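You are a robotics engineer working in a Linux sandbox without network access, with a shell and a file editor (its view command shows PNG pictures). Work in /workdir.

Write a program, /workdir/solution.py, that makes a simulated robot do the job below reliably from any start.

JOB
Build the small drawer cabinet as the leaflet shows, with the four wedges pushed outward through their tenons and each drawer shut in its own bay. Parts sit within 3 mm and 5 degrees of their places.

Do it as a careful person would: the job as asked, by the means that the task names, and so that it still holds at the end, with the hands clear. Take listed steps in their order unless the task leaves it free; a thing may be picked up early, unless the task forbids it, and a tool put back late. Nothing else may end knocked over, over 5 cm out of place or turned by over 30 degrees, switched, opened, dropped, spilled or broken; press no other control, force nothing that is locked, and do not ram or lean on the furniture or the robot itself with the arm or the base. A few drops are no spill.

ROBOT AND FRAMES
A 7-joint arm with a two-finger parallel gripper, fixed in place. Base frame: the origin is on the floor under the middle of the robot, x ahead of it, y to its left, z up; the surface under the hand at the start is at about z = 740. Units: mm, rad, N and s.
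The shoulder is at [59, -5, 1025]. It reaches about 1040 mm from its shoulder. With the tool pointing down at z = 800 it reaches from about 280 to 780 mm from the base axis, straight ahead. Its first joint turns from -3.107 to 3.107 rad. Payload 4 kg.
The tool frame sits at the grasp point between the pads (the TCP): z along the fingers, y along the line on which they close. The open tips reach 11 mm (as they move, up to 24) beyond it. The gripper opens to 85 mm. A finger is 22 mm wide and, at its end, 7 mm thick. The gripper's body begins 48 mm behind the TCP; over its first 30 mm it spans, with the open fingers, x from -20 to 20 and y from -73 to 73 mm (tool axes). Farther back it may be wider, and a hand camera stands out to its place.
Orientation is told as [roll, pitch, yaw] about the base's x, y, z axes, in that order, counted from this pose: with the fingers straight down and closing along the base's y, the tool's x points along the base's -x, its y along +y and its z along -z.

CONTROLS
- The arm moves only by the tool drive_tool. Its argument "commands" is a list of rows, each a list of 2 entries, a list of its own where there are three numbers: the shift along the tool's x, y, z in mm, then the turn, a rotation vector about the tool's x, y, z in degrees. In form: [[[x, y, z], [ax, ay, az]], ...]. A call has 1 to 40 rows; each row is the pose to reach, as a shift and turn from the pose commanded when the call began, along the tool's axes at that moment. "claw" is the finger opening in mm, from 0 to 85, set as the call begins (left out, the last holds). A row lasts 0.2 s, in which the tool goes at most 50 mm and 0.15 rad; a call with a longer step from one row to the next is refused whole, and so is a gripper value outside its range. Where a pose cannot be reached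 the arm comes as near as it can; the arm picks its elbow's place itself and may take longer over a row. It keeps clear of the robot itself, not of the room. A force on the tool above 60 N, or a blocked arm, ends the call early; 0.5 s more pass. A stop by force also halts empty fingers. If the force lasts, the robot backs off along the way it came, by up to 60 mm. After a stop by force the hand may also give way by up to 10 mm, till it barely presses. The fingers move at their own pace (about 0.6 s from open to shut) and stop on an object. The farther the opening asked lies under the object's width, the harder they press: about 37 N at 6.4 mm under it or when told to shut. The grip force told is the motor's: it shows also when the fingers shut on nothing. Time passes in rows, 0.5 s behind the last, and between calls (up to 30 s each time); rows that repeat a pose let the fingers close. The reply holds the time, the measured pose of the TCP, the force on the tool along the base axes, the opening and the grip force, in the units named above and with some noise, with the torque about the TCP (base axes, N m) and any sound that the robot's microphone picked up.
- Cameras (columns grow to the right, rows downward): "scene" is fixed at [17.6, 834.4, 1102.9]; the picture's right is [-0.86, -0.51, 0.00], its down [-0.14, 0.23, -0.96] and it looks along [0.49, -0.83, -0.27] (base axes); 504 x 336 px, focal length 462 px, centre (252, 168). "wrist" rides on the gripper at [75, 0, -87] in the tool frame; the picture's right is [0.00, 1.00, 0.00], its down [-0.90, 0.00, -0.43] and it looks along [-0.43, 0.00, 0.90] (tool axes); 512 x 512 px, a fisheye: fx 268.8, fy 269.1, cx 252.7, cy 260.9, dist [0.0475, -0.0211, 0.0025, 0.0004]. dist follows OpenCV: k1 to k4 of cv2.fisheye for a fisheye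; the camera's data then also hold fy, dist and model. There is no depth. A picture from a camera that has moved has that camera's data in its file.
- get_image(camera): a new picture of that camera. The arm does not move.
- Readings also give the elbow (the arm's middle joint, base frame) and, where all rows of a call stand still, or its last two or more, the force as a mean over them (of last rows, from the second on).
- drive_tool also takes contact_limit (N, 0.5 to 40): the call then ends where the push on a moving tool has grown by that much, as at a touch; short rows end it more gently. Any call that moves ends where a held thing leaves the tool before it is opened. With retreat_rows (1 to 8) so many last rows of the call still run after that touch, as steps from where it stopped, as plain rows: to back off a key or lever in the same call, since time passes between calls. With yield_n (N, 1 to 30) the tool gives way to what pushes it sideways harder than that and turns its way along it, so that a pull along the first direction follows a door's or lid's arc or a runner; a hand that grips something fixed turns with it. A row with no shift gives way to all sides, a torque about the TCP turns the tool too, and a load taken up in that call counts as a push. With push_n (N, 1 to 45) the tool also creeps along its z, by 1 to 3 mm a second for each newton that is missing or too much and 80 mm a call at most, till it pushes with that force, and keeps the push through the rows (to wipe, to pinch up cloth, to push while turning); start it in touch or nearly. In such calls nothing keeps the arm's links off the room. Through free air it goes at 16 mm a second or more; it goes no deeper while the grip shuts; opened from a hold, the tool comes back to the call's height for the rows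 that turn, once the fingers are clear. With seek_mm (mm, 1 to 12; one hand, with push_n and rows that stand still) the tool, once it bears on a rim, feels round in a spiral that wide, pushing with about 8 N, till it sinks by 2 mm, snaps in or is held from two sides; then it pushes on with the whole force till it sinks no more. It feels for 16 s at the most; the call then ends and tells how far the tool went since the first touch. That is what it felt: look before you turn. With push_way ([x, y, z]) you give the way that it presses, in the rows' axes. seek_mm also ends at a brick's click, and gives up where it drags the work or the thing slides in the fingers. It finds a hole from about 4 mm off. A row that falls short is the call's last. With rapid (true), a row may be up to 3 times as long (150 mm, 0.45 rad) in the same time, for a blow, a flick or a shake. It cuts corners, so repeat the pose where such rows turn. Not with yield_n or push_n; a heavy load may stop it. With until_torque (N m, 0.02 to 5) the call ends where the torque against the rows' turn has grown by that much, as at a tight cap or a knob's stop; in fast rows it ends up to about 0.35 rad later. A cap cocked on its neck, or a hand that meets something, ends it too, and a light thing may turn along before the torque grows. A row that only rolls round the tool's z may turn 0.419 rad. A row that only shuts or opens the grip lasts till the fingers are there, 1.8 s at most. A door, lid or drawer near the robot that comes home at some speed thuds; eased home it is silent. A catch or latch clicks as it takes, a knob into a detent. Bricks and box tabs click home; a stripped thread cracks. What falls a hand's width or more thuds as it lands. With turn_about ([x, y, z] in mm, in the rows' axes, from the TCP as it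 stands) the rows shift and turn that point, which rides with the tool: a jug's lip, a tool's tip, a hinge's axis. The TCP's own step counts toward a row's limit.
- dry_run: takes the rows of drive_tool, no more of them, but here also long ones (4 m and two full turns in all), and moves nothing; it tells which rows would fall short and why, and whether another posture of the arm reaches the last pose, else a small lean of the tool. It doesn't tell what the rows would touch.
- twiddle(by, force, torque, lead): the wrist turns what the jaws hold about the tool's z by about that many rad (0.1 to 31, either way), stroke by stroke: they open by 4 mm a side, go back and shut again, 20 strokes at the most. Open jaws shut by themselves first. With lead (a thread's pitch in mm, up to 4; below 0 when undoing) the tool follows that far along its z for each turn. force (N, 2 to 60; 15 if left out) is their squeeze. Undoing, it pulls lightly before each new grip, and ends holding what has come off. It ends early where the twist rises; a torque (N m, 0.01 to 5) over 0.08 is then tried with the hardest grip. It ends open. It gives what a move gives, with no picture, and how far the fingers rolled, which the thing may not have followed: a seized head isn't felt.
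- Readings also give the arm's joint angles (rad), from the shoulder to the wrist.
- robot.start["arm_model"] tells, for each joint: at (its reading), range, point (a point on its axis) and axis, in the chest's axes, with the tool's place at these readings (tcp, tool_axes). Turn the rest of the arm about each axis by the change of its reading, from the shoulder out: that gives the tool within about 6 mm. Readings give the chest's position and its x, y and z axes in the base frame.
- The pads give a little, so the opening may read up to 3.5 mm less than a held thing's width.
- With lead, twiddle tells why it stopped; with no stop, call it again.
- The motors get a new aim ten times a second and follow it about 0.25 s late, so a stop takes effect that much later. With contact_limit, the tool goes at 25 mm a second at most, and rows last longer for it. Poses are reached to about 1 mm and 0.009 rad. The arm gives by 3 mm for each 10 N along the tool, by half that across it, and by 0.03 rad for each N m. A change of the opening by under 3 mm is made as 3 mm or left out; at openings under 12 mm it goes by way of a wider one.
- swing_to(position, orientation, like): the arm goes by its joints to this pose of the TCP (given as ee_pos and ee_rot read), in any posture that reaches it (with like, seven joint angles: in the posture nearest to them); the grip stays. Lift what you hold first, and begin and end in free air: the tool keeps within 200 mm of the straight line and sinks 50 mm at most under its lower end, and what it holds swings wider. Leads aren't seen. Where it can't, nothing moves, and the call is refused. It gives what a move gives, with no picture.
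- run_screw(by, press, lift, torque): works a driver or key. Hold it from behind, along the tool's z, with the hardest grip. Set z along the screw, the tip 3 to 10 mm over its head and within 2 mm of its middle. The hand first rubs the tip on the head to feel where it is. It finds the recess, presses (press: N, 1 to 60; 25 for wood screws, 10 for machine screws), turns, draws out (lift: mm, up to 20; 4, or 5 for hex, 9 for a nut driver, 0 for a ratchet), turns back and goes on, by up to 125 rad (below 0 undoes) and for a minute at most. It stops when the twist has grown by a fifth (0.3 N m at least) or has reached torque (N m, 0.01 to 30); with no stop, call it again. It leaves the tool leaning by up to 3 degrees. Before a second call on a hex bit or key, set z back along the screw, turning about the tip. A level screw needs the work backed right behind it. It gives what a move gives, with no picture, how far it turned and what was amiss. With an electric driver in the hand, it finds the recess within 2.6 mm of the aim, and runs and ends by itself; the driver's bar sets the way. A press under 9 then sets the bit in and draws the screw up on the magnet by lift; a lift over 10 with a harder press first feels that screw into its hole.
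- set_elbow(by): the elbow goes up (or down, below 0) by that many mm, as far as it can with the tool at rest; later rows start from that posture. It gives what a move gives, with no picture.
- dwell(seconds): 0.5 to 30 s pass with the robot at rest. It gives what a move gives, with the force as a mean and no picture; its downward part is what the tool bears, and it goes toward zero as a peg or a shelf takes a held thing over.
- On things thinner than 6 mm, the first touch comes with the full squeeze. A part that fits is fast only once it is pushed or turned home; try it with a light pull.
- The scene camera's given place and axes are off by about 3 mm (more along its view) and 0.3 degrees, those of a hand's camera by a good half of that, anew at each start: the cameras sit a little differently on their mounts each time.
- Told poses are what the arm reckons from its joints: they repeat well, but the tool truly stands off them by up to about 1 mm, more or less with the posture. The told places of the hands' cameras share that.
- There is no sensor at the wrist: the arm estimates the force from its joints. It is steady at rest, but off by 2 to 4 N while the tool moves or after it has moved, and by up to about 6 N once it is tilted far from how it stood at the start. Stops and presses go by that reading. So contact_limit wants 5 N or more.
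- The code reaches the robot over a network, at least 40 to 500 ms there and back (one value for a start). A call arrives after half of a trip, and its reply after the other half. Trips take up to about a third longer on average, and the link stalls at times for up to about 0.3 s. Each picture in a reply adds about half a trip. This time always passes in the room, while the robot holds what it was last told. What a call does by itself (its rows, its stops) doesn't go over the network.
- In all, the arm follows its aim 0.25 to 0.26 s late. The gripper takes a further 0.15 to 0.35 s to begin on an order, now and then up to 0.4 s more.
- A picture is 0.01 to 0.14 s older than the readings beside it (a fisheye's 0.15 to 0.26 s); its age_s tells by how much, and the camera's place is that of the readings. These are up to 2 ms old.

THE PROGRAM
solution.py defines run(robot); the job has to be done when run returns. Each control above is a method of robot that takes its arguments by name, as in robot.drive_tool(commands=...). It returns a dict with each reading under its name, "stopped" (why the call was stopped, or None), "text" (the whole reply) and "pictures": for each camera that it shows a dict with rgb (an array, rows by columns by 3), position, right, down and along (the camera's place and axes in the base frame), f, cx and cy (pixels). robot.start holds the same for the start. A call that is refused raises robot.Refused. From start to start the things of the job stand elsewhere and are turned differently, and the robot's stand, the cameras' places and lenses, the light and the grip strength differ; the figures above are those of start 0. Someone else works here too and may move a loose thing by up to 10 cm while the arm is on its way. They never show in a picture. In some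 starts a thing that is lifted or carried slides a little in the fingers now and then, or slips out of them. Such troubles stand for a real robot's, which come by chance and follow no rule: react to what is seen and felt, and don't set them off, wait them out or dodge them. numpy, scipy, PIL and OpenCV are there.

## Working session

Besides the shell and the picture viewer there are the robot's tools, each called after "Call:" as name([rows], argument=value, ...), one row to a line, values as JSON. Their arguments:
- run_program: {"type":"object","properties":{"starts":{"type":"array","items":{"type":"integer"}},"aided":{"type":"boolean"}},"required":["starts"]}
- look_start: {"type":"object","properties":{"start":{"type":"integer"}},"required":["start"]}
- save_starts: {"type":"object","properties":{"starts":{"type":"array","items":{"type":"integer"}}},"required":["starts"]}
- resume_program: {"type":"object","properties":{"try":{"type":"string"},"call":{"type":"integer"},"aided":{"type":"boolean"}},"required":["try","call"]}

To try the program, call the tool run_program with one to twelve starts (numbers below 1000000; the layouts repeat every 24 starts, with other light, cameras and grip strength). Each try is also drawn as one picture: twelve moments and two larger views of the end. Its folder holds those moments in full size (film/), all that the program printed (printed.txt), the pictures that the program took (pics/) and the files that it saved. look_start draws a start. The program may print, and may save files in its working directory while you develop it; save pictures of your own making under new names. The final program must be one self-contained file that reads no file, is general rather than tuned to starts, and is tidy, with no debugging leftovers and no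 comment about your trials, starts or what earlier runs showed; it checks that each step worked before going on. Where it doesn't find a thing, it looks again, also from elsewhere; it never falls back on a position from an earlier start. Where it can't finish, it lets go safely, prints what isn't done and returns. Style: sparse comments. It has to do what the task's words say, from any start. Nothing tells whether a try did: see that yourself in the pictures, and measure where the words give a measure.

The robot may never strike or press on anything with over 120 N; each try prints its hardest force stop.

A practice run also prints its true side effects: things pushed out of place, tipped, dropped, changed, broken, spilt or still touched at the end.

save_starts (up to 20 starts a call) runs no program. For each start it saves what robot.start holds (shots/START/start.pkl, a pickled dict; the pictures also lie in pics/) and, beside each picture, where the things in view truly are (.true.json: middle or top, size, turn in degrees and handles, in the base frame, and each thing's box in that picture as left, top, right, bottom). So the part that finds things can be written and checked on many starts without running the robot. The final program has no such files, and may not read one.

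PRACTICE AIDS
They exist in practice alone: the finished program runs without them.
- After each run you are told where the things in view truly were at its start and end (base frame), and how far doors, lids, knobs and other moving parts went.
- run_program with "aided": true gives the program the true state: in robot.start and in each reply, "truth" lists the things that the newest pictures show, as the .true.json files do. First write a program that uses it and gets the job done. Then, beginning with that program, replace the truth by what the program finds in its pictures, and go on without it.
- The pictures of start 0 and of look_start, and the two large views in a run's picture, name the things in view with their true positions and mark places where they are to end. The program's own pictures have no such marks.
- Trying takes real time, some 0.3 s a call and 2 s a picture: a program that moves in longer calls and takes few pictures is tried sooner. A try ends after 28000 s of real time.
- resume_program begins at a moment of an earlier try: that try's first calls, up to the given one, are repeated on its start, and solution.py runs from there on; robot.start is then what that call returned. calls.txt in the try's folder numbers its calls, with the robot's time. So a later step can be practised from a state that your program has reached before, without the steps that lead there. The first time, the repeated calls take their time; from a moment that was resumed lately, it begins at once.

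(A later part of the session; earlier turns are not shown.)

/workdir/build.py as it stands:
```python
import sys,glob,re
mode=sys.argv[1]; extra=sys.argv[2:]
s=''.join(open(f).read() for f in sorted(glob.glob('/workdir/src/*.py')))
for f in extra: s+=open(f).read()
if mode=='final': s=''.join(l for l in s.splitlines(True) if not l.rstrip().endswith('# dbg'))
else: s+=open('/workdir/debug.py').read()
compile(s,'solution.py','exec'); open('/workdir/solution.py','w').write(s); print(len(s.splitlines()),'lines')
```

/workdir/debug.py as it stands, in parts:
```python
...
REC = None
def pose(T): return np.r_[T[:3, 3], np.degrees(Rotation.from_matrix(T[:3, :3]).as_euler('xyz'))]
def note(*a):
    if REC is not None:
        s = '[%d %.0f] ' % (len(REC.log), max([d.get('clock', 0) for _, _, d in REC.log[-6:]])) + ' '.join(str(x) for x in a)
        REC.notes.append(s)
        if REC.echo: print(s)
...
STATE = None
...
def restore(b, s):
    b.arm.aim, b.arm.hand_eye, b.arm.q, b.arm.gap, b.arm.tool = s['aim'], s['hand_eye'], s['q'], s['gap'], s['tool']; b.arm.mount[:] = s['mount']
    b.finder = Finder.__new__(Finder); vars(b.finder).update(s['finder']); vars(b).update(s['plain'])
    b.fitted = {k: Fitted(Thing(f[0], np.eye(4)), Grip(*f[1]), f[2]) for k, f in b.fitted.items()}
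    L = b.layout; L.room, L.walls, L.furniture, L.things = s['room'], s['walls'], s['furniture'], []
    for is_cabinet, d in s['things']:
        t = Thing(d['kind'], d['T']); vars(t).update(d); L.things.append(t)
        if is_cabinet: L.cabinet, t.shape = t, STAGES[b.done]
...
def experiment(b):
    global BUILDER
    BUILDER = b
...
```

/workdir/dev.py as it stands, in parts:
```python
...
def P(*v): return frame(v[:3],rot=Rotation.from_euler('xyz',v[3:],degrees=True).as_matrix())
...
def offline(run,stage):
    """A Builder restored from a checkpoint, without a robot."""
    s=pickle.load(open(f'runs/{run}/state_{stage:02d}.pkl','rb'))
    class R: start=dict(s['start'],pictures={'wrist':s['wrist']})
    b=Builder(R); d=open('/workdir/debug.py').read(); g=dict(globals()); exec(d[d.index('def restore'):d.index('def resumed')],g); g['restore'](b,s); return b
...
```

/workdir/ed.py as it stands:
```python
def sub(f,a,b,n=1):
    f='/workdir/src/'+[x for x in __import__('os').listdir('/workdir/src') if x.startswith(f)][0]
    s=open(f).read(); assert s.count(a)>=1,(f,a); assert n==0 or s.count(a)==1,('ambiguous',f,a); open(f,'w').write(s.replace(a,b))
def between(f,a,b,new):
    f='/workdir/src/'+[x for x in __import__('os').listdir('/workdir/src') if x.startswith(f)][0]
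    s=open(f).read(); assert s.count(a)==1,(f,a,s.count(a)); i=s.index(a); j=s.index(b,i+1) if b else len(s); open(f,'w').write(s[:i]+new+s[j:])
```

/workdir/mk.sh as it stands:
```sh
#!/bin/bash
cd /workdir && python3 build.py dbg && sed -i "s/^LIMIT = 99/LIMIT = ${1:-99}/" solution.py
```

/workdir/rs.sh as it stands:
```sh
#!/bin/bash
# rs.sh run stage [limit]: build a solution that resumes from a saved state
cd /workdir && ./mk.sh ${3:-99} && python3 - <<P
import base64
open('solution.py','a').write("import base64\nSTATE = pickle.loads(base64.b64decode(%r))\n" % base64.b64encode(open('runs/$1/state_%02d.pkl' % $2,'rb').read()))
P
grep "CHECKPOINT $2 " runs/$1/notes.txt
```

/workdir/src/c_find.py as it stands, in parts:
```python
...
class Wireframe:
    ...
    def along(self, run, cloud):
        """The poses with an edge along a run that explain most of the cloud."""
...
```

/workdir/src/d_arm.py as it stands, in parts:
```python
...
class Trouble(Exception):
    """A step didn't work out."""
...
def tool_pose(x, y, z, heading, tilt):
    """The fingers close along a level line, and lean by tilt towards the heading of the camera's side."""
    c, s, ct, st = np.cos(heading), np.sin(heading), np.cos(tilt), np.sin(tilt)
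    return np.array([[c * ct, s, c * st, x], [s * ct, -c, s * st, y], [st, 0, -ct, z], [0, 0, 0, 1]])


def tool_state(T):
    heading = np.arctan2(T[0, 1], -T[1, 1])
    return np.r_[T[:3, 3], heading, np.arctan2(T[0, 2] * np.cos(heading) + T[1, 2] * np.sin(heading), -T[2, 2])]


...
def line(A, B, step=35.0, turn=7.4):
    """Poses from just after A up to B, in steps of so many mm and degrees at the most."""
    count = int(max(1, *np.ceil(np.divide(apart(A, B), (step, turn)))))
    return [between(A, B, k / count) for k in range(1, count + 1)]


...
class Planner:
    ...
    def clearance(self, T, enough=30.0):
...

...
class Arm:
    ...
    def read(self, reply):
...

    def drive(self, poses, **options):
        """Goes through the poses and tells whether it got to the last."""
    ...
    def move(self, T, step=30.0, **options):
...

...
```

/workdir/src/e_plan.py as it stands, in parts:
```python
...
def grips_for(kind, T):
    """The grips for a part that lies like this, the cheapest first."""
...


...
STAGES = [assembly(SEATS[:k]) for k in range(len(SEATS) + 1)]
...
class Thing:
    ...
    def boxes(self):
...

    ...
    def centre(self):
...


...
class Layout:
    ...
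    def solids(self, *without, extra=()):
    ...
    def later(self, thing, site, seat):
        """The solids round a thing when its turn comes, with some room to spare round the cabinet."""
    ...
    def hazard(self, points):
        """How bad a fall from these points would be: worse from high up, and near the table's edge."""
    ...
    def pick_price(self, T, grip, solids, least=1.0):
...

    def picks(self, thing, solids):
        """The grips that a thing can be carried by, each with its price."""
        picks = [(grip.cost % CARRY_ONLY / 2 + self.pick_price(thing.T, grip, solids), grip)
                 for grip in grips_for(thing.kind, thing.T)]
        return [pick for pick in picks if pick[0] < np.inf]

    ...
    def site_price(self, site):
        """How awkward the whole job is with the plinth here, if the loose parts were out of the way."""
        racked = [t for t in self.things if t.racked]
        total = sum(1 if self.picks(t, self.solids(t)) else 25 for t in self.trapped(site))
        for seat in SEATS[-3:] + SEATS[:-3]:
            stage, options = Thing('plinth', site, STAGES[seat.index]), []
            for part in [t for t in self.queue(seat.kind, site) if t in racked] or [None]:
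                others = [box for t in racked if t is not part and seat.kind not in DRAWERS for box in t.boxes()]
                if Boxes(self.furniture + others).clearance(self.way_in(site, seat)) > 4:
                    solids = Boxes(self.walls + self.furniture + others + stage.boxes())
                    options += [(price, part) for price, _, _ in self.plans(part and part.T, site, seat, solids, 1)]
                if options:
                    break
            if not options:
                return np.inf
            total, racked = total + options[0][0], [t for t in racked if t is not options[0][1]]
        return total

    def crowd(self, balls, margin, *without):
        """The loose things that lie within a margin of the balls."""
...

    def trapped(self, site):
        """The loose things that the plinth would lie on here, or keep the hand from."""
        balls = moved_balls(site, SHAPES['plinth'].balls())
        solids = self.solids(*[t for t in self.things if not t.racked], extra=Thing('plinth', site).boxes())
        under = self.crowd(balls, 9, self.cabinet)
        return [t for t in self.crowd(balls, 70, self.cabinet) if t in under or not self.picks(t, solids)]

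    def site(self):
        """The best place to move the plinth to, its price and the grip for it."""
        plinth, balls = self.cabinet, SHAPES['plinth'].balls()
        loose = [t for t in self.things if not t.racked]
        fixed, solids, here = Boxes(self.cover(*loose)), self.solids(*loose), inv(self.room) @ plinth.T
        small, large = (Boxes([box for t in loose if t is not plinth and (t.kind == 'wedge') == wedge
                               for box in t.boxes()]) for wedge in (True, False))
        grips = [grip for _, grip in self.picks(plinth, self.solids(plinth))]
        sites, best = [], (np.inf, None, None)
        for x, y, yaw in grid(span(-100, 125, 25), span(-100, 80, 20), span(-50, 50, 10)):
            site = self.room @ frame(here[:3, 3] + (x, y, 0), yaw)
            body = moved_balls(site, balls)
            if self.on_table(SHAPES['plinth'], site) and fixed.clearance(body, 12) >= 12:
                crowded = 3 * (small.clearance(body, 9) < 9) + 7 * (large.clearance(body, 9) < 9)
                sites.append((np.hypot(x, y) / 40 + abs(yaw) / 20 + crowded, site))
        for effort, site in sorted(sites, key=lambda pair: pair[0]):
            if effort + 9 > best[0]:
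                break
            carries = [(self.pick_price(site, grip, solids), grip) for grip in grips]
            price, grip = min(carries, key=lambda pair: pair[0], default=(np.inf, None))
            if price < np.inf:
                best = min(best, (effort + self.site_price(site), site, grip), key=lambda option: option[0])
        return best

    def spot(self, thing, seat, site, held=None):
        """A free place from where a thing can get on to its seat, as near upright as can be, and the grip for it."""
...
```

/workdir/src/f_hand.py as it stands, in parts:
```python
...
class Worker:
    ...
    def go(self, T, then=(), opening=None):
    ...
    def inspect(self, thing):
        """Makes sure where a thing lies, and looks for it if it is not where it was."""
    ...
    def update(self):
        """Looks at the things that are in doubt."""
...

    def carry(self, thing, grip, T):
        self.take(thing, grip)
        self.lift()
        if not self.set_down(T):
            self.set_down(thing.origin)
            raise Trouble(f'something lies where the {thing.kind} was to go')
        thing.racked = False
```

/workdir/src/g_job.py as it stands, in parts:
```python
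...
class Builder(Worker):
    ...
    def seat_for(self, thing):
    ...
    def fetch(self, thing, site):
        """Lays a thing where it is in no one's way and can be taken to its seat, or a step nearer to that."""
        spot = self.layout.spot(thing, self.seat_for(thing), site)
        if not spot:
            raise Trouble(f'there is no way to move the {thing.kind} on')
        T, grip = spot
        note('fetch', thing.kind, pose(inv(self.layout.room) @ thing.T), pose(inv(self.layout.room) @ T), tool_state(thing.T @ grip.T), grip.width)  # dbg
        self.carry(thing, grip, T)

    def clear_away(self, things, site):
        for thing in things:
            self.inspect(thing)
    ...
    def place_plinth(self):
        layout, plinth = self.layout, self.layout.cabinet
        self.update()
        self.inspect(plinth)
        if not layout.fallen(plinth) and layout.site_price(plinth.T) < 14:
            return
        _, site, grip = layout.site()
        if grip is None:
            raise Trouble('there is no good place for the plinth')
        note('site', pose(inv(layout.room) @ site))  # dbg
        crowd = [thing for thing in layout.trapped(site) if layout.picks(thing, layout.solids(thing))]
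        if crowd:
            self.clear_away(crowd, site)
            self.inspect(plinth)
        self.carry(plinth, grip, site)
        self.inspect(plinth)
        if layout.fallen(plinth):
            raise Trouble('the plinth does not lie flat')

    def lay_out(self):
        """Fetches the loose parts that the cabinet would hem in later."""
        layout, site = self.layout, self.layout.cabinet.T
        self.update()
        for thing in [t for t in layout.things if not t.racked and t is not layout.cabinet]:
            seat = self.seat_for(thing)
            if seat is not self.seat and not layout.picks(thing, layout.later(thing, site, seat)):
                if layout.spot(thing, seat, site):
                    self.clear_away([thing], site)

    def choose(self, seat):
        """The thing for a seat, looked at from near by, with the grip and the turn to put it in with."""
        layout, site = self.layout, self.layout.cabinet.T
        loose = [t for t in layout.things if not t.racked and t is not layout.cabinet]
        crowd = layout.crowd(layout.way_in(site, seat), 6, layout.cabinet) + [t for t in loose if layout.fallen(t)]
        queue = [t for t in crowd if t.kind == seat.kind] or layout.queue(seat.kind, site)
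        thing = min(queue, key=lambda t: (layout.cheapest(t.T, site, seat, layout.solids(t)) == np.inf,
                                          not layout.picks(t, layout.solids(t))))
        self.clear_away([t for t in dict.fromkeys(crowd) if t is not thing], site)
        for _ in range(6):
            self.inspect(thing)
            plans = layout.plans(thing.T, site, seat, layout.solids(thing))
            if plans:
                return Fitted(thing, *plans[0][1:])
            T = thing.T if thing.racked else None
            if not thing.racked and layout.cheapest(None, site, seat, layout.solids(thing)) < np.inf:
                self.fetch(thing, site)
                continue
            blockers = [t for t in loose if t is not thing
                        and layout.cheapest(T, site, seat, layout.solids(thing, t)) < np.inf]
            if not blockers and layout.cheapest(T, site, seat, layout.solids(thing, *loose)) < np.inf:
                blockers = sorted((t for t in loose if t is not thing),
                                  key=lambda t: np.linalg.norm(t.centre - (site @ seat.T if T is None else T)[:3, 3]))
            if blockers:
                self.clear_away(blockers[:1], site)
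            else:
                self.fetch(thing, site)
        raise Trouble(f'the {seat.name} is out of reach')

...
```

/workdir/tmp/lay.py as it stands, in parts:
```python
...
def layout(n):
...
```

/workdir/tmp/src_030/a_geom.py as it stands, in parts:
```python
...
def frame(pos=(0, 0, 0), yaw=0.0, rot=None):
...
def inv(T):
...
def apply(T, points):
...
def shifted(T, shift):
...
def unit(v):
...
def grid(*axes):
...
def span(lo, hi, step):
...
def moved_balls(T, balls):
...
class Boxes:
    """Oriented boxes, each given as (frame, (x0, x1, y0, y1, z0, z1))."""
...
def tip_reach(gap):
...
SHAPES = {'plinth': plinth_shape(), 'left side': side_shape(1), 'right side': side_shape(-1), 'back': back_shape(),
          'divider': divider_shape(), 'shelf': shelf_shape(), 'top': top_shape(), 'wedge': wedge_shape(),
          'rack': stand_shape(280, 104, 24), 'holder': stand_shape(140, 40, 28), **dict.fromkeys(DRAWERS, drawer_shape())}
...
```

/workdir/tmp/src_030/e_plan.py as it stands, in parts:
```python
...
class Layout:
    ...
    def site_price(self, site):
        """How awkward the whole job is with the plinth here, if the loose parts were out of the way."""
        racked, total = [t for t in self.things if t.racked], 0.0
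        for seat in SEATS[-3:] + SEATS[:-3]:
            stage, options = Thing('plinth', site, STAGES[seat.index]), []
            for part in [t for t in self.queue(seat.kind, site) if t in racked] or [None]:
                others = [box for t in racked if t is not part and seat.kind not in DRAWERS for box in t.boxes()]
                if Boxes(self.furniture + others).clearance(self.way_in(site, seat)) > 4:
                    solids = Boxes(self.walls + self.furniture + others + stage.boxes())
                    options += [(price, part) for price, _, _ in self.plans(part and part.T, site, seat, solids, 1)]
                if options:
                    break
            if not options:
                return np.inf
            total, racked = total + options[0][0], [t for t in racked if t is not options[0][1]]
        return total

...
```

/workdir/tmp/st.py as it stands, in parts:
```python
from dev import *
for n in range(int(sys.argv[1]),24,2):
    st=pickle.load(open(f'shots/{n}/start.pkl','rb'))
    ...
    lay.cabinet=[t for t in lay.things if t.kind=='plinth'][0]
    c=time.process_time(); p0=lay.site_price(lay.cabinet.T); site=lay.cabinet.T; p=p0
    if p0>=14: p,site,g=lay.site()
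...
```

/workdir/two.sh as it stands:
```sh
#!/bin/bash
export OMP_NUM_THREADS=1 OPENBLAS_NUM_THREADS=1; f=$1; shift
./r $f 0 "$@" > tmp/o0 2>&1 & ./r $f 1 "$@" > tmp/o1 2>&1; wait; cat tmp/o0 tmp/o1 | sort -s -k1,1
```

```bash
cd /workdir && kill -- -$(cat /tmp/bash_jobs.1000/d325988f1da7/pid); python3 - <<'E'
from ed import *
sub('e', """        racked = [t for t in self.things if t.racked]
        total = sum(1 if self.picks(t, self.solids(t)) else 25 for t in self.trapped(site))
""", """        racked, total = [t for t in self.things if t.racked], 0.0
""")
between('e', "    def trapped(self, site):", "    def site(self):", '''    def trapped(self, site):
        """The loose things that the plinth would lie on here, or keep the hand from before and after the back is in."""
        balls, loose = moved_balls(site, SHAPES['plinth'].balls()), [t for t in self.things if not t.racked]
        stages = [self.solids(*gone, extra=Thing('plinth', site, STAGES[k]).boxes())
                  for k, gone in ((0, loose), (3, self.things))]
        return [t for t in self.crowd(balls, 70, self.cabinet)
                if Boxes(t.boxes()).clearance(balls) < 9 or not any(self.can_pick(t, solids) for solids in stages)]

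    def hindrance(self, site):
        return sum(1 if self.can_pick(t, self.solids(t)) else 25 for t in self.trapped(site))

''')
sub('e', """            carries = [(self.pick_price(site, grip, solids), grip) for grip in grips]
            price, grip = min(carries, key=lambda pair: pair[0], default=(np.inf, None))
            if price < np.inf:
                best""", """            carries = [(self.pick_price(site, grip, solids), grip) for grip in grips]
            price, grip = min(carries, key=lambda pair: pair[0], default=(np.inf, None))
            effort += self.hindrance(site) if price < np.inf else np.inf
            if effort + 9 < best[0]:
                best""")
sub('e', """    def picks(self, thing, solids):
""", """    def can_pick(self, thing, solids):
        return any(self.pick_price(thing.T, grip, solids) < np.inf for grip in grips_for(thing.kind, thing.T))

    def picks(self, thing, solids):
""")
sub('g', "layout.site_price(plinth.T) < 14", "layout.site_price(plinth.T) + layout.hindrance(plinth.T) < 14")
sub('g', "if layout.picks(thing, layout.solids(thing))]", "if layout.can_pick(thing, layout.solids(thing))]")
sub('g', "not layout.picks(thing, layout.later(", "not layout.can_pick(thing, layout.later(")
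sub('g', "not layout.picks(t, layout.solids(t))", "not layout.can_pick(t, layout.solids(t))")
E
./mk.sh; sed -i 's/p0=lay.site_price(lay.cabinet.T)/p0=lay.site_price(lay.cabinet.T)+lay.hindrance(lay.cabinet.T)/; s/range(int(sys.argv\[1\]),24,2)/(2,4,5,6,11,17,19,20,21,22,23)[int(sys.argv[1])::2]/' tmp/st.py; timeout 550 ./two.sh tmp/st.py
```

```text
2638 lines
02 16 p0 16 p 11 [295. -52.  20.] trapped 0 unpickable [] 9s
04 17 p0 inf p 13 [262. -97.  20.] trapped 0 unpickable [('wedge', array([357., 194.]))] 18s
05 18 p0 18 p 11 [305. -40.  10.] trapped 0 unpickable [('wedge', array([342., 131.]))] 14s
06 17 p0 13 p 13 [324. -53.   7.] trapped 0 unpickable [('wedge', array([297., 141.]))] 1s
11 17 p0 16 p 12 [305. -31.  10.] trapped 0 unpickable [('wedge', array([379., 128.]))] 7s
17 17 p0 15 p 11 [287. -67.  30.] trapped 0 unpickable [('wedge', array([258., 148.]))] 24s
19 16 p0 17 p 18 [325. -50.  20.] trapped 0 unpickable [] 29s
20 17 p0 15 p 13 [320. -40.  10.] trapped 0 unpickable [] 7s
21 16 p0 15 p 14 [295. -52.  10.] trapped 0 unpickable [] 5s
22 16 p0 14 p 10 [316. -45.  20.] trapped 0 unpickable [] 7s
23 16 p0 inf p 12 [299. -99.  30.] trapped 0 unpickable [] 16s
```

```bash
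cd /workdir && python3 - <<'E'
from ed import *
sub('e', """    def can_pick(self, thing, solids):
        return any(self.pick_price(thing.T, grip, solids) < np.inf for""", """    def can_pick(self, thing, solids, least=1.0):
        return any(self.pick_price(thing.T, grip, solids, least) < np.inf for""")
open('src/e_plan.py','a').write('''
    def touches(self, thing, solids):
        """The tool's poses with the shut fingertips on top of a thing, the cheapest first."""
        balls, found = moved_balls(thing.T, thing.shape.balls()), []
        long, wide = np.argsort(thing.shape.lo - thing.shape.hi)[:2]
        sides = thing.T[:3, :3] * (thing.shape.hi - thing.shape.lo) * 0.3
        for a, b, heading, tilt in grid((0, -1, 1), (0, -1, 1), range(0, 360, 30), (0, 18, 36, 52, -18, -30)):
            point = thing.centre + a * sides[:, long] + b * sides[:, wide]
            distance = np.linalg.norm((balls[:, :3] - point)[:, :2], axis=1)
            point[2] = balls[distance < distance.min() + 6, 2:].sum(1).max()
            T = tool_pose(0, 0, 0, *np.radians([heading, tilt]))
            T = shifted(T, point - apply(T, (-11 * np.sign(tilt), 0, tip_reach(0))))
            found.append((abs(a) + abs(b) + abs(tilt) / 30 + self.price(solids, [T, shifted(T, 30 * Z)], 0, 1.5), T))
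        return [T for price, T in sorted(found, key=lambda pair: pair[0]) if price < np.inf]

    def way_out(self, thing):
        """Where to press on a thing that no grip gets at, and how to draw it to where one does."""
        solids, balls = self.solids(thing), thing.shape.balls()
        touches, least = self.touches(thing, solids), min(0, solids.clearance(moved_balls(thing.T, balls))) - 2
        ways = sorted(grid(*[span(-160, 160, 16)] * 2, [0]) @ self.cabinet.T[:3, :3].T, key=np.linalg.norm)
        for way in ways[1:] if touches else ():
            steps, end = np.linspace(0 * Z, way, 9)[1:], Thing(thing.kind, shifted(thing.T, way))
            if (all(solids.clearance(moved_balls(shifted(thing.T, step), balls)) > least for step in steps)
                    and self.hazard(end.centre) < 2 and self.can_pick(end, solids, 1.2)
                    and self.can_pick(Thing(thing.kind, shifted(end.T, -10 * unit(way))), solids)):
                for T in touches[:60]:
                    if self.price(solids, [shifted(T, step) for step in (*steps, way + 30 * Z)], 0, 1.5) < np.inf:
                        return T, way
        return None
''')
sub('f', """    def carry(self, thing, grip, T):
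""", """    def drag(self, thing, T, way):
        \"\"\"Presses the fingertips on a thing and draws it along.\"\"\"
        arm = self.arm
        self.go(shifted(T, 30 * Z), [T, shifted(T, way)], 0)
        arm.move(shifted(T, 5 * Z), 8)
        rows = [arm.aim] * 7 + line(arm.aim, shifted(arm.aim, way), 5)
        arm.drive(rows + rows[-1:], push_n=7.0, push_way=(-arm.aim[2, :3]).tolist())
        note('dragged', thing.kind, way, pose(inv(shifted(T, way)) @ arm.tool), arm.force, arm.reply['text'][:300])  # dbg
        arm.move(shifted(arm.aim, 35 * Z), 12)
        arm.aim, thing.T, thing.lost = arm.tool, shifted(thing.T, way), True

    def carry(self, thing, grip, T):
""")
sub('g', """        spot = self.layout.spot(thing, self.seat_for(thing), site)
        if not spot:
            raise Trouble(f'there is no way to move the {thing.kind} on')
        T, grip = spot
""", """        spot = self.layout.spot(thing, self.seat_for(thing), site)
        if not spot:
            way_out = not thing.racked and self.layout.way_out(thing)
            if not way_out:
                raise Trouble(f'there is no way to move the {thing.kind} on')
            self.drag(thing, *way_out)
            return self.inspect(thing)
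        T, grip = spot
""")
E
cat >> debug.py <<'E'
AFTER = ''
def resumed(b):
    if STATE is None: return False
    restore(b, STATE); experiment(b)
    if AFTER:
        b.arm.read(REC.robot.start); b.arm.aim = b.arm.tool
        def lose(kind, was, now):
            t = min((t for t in b.layout.things if t.kind == kind), key=lambda t: np.linalg.norm(t.centre[:2] - was))
            t.T, t.lost, t.racked = frame((*now, 740)), True, False
        exec(AFTER); b.update()
    return True
E
./mk.sh; ./r - <<'E'
from dev import *
for run,st,kind,was,T in (('030_start4',3,'divider',(518,436),P(499,257,766,106,90,63)),('030_start6',12,'wedge',(435,210),P(572,332,750,28,-21,159))):
    b=offline(run,st); L=b.layout
    print([(t.kind,t.centre.round()) for t in L.things if t.kind==kind])
    t=min((t for t in L.things if t.kind==kind),key=lambda t:np.linalg.norm(t.centre[:2]-was)); t.T=T; t.racked=False
    c=time.process_time(); n=len(L.touches(t,L.solids(t))); c1=time.process_time(); w=L.way_out(t)
    print(pose(inv(L.cabinet.T)@frame(t.centre))[:3],n,c1-c,time.process_time()-c1, w and (tool_state(inv(L.cabinet.T)@w[0]),w[1]@L.cabinet.T[:3,:3]))
E
```

```text
2693 lines
[('divider', array([456., 499., 774.])), ('divider', array([487., 468., 774.])), ('divider', array([518., 436., 774.])), ('divider', array([549., 405., 774.]))]
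[-62.38 -23.78  26.  ] 64 1.1436788820000001 1.601178455 (array([-61.28, -26.12,  56.99,  -1.13,  -0.52]), array([-16., -16.,   0.]))
[('wedge', array([568., 516., 747.])), ('wedge', array([668., 413., 747.]))]
[-25.92  76.49  15.77] 19 1.0716060799999996 1.3373689420000003 (array([-27.48,  78.56,  48.32,   2.22,  -0.52]), array([-32.,   0.,   0.]))
```

```bash
cd /workdir && python3 - <<'E'
from ed import *
between('e', "    def way_out(self, thing):", None, '''    def way_out(self, thing):
        """Where to press on a thing that the fingers don't get round, and how to draw it to where they do."""
        solids, balls, options = self.solids(thing), thing.shape.balls(), []
        touches, least = self.touches(thing, solids), min(0, solids.clearance(moved_balls(thing.T, balls))) - 2
        for way in grid(*[span(-160, 160, 20)] * 2, [0]) @ self.cabinet.T[:3, :3].T if touches else ():
            steps, end = np.linspace(0 * Z, way, 9)[1:], Thing(thing.kind, shifted(thing.T, way))
            if (way.any() and self.hazard(end.centre) < 2
                    and all(solids.clearance(moved_balls(shifted(thing.T, step), balls)) > least for step in steps)):
                count = len(self.picks(end, solids))
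                options += [(np.linalg.norm(way) / 25 - min(count, 5), steps)] * (count > 0)
        for (_, steps), T in itertools.product(sorted(options, key=lambda option: option[0])[:30], touches[:60]):
            if self.price(solids, [shifted(T, step) for step in (*steps, steps[-1] + 30 * Z)], 0, 1.5) < np.inf:
                return T, steps[-1]
        return None
''')
sub('e', """    def can_pick(self, thing, solids, least=1.0):
        return any(self.pick_price(thing.T, grip, solids, least) < np.inf for""", """    def can_pick(self, thing, solids):
        return any(self.pick_price(thing.T, grip, solids) < np.inf for""")
E
./mk.sh; ./r - <<'E'
from dev import *
for run,st,kind,was,T in (('030_start4',3,'divider',(518,436),P(499,257,766,106,90,63)),('030_start6',12,'wedge',(668,413),P(572,332,750,28,-21,159))):
    b=offline(run,st); L=b.layout
    t=min((t for t in L.things if t.kind==kind),key=lambda t:np.linalg.norm(t.centre[:2]-was)); t.T=T; t.racked=False
    c=time.process_time(); w=L.way_out(t)
    print(time.process_time()-c, w and (tool_state(inv(L.cabinet.T)@w[0]),w[1]@L.cabinet.T[:3,:3]))
E
grep -n "DROP\|CHECKPOINT 3" runs/030_start4/notes.txt | cut -c1-80; sed -n '230,238p' runs/030_start4/calls.txt | cut -c1-120; ./rs.sh 030_start4 3 5; echo "AFTER = \"lose('divider', (518, 436), (535, 216))\"" >> solution.py
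```

```text
2693 lines
5.107234222 (array([-64.82, -22.08,  56.95,  -0.61,  -0.31]), array([ -0., -20.,   0.]))
2.3336123179999992 (array([-27.48,  78.56,  48.32,   2.22,  -0.52]), array([-40.,   0.,   0.]))
75:[64 148] DROP wedge [599. 356. 801.] gap 0.0
189:[222 614] CHECKPOINT 3 calls 221
198:[233 639] DROP divider [ 535.  216. 1038.] gap 0.0
230 636.8 s drive_tool
231 637.8 s drive_tool
232 639.1 s drive_tool
233 641.6 s drive_tool
234 642.6 s swing_to
235 645.1 s drive_tool
236 645.2 s get_image
237 646.8 s drive_tool
238 646.9 s get_image
2693 lines
[222 614] CHECKPOINT 3 calls 221
```

Call:
resume_program(try="030_start4", call=234, aided=true)

```text
start 4: the program ran to its end; ended at 876 s after 113 calls; force stops 0; side effects: none; picture: runs/031_start4/film.png
truly, at the start (base frame, mm): cabinet plinth middle [614.0, 230.0, 752.0], turned 128.0 degrees; left cabinet side middle [383.0, 570.0, 850.0], turned -45.0 degrees; right cabinet side middle [419.0, 535.0, 850.0], turned -45.0 degrees; white back panel middle [726.0, 330.0, 822.0], turned -45.0 degrees; brown divider middle [455.0, 498.0, 775.0], turned -45.0 degrees; brown divider middle [486.0, 467.0, 775.0], turned -45.0 degrees; brown divider middle [518.0, 436.0, 775.0], turned -45.0 degrees; brown divider middle [549.0, 404.0, 775.0], turned -45.0 degrees; lipped shelf middle [756.0, -25.0, 751.0], turned -54.0 degrees; lipped shelf middle [849.0, 59.0, 751.0], turned -44.0 degrees; crested top board middle [939.0, 133.0, 769.0], turned -45.0 degrees; dark wedge middle [533.0, 161.0, 748.0], turned -62.0 degrees; dark wedge middle [735.0, 242.0, 748.0], turned 136.0 degrees; dark wedge middle [602.0, 81.0, 748.0], turned 160.0 degrees; blue drawer middle [282.0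, 460.0, 760.0], turned -116.0 degrees; red drawer middle [360.0, 387.0, 760.0], turned 136.0 degrees
truly, at the end (base frame, mm): cabinet plinth middle [583.0, 235.0, 752.0], turned -25.0 degrees; left cabinet side middle [488.0, 280.0, 850.0], turned -25.0 degrees; right cabinet side middle [678.0, 190.0, 850.0], turned -25.0 degrees; white back panel middle [599.0, 269.0, 840.0], turned -25.0 degrees; brown divider middle [455.0, 498.0, 775.0], turned -45.0 degrees; brown divider middle [550.0, 248.0, 781.0], turned -25.0 degrees; brown divider middle [613.0, 218.0, 781.0], turned -25.0 degrees; brown divider middle [549.0, 404.0, 775.0], turned -45.0 degrees; lipped shelf middle [756.0, -25.0, 751.0], turned -54.0 degrees; lipped shelf middle [849.0, 59.0, 751.0], turned -44.0 degrees; crested top board middle [939.0, 133.0, 769.0], turned -45.0 degrees; dark wedge middle [651.0, 56.0, 748.0], turned -135.0 degrees; dark wedge middle [601.0, 361.0, 748.0], turned 165.0 degrees; dark wedge middle [856.0, 372.0, 748.0], turned -142.0 degrees; dark wedge middle [602.0, 81.0, 748.0], turned 160.0 degrees; blue drawer middle [282.0, 460.0, 760.0], turned -116.0 degrees
```

```bash
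cd /workdir && grep -E "dragged|examine|fetch|==|TROUBLE|stop " runs/031_start4/notes.txt | sed -E 's/ +/ /g' | cut -c1-420; ./r trk.py 031_start4 divider 0 80 "(530,220,770,90)" | cut -c1-150
```

```text
[21 672] examine [1.11, 1.22] 0.05 [ 536. 224. 769. -137. 90. 0.] err [ 1.9 -0.4 0.5] 48 tilt 90
[24 691] dragged divider [ -8.49 -18.11 0. ] [-1.09 -2.79 0.51 0.37 -0.22 -0.09] [0.3 3.4 6.7] clock: 690.7
[25 692] stop None off 10.2 0.1 [-0.3 1. -0.6] [ 0.53 0.76 0.42 1.58 -0.68 1.07 -0.84]
[44 722] examine [1.15, 1.15] 0.05 [494. 244. 768. 43. 90. 0.] err [ 1.9 -0.9 0.5] -73 tilt 90
[44 722] fetch divider [ 191.83 -153.52 28.46 -1.71 90. 0. ] [ 335. -170. 0. 0. 0. 120.] [515.96 223.31 784.24 2.39 0.8 ] 72
[77 789] examine [1.01, 1.15] 0.0 [584. 132. 738. 0. -1. 77.] err [ 0.3 2. -3. ] -179 tilt 180
[77 789] == bottom divider [557.54 138.2 782.37 -0.24 0.47] 22 180
[96 835] == bottom divider [466.55 447.59 794.78 0.79 0.47] 22 0
0 start 643 [ 460.  182. 1190.] [-0.    0.16 -2.34] 0.0 [([516, 241, 768], 86, 90)]
23 drive_tool 691 [510. 228. 799.] [-0.01 -0.32  2.1 ] 0.0 [([511, 229, 768], -128, 90)]
48 drive_tool 738 [516. 224. 820.] [ 0.    0.8  -0.75] 72.0 [([511, 228, 804], -115, 90)]
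```

```bash
cd /workdir && ./mk.sh && cp -r src tmp/src_032
```

```text
2693 lines
```

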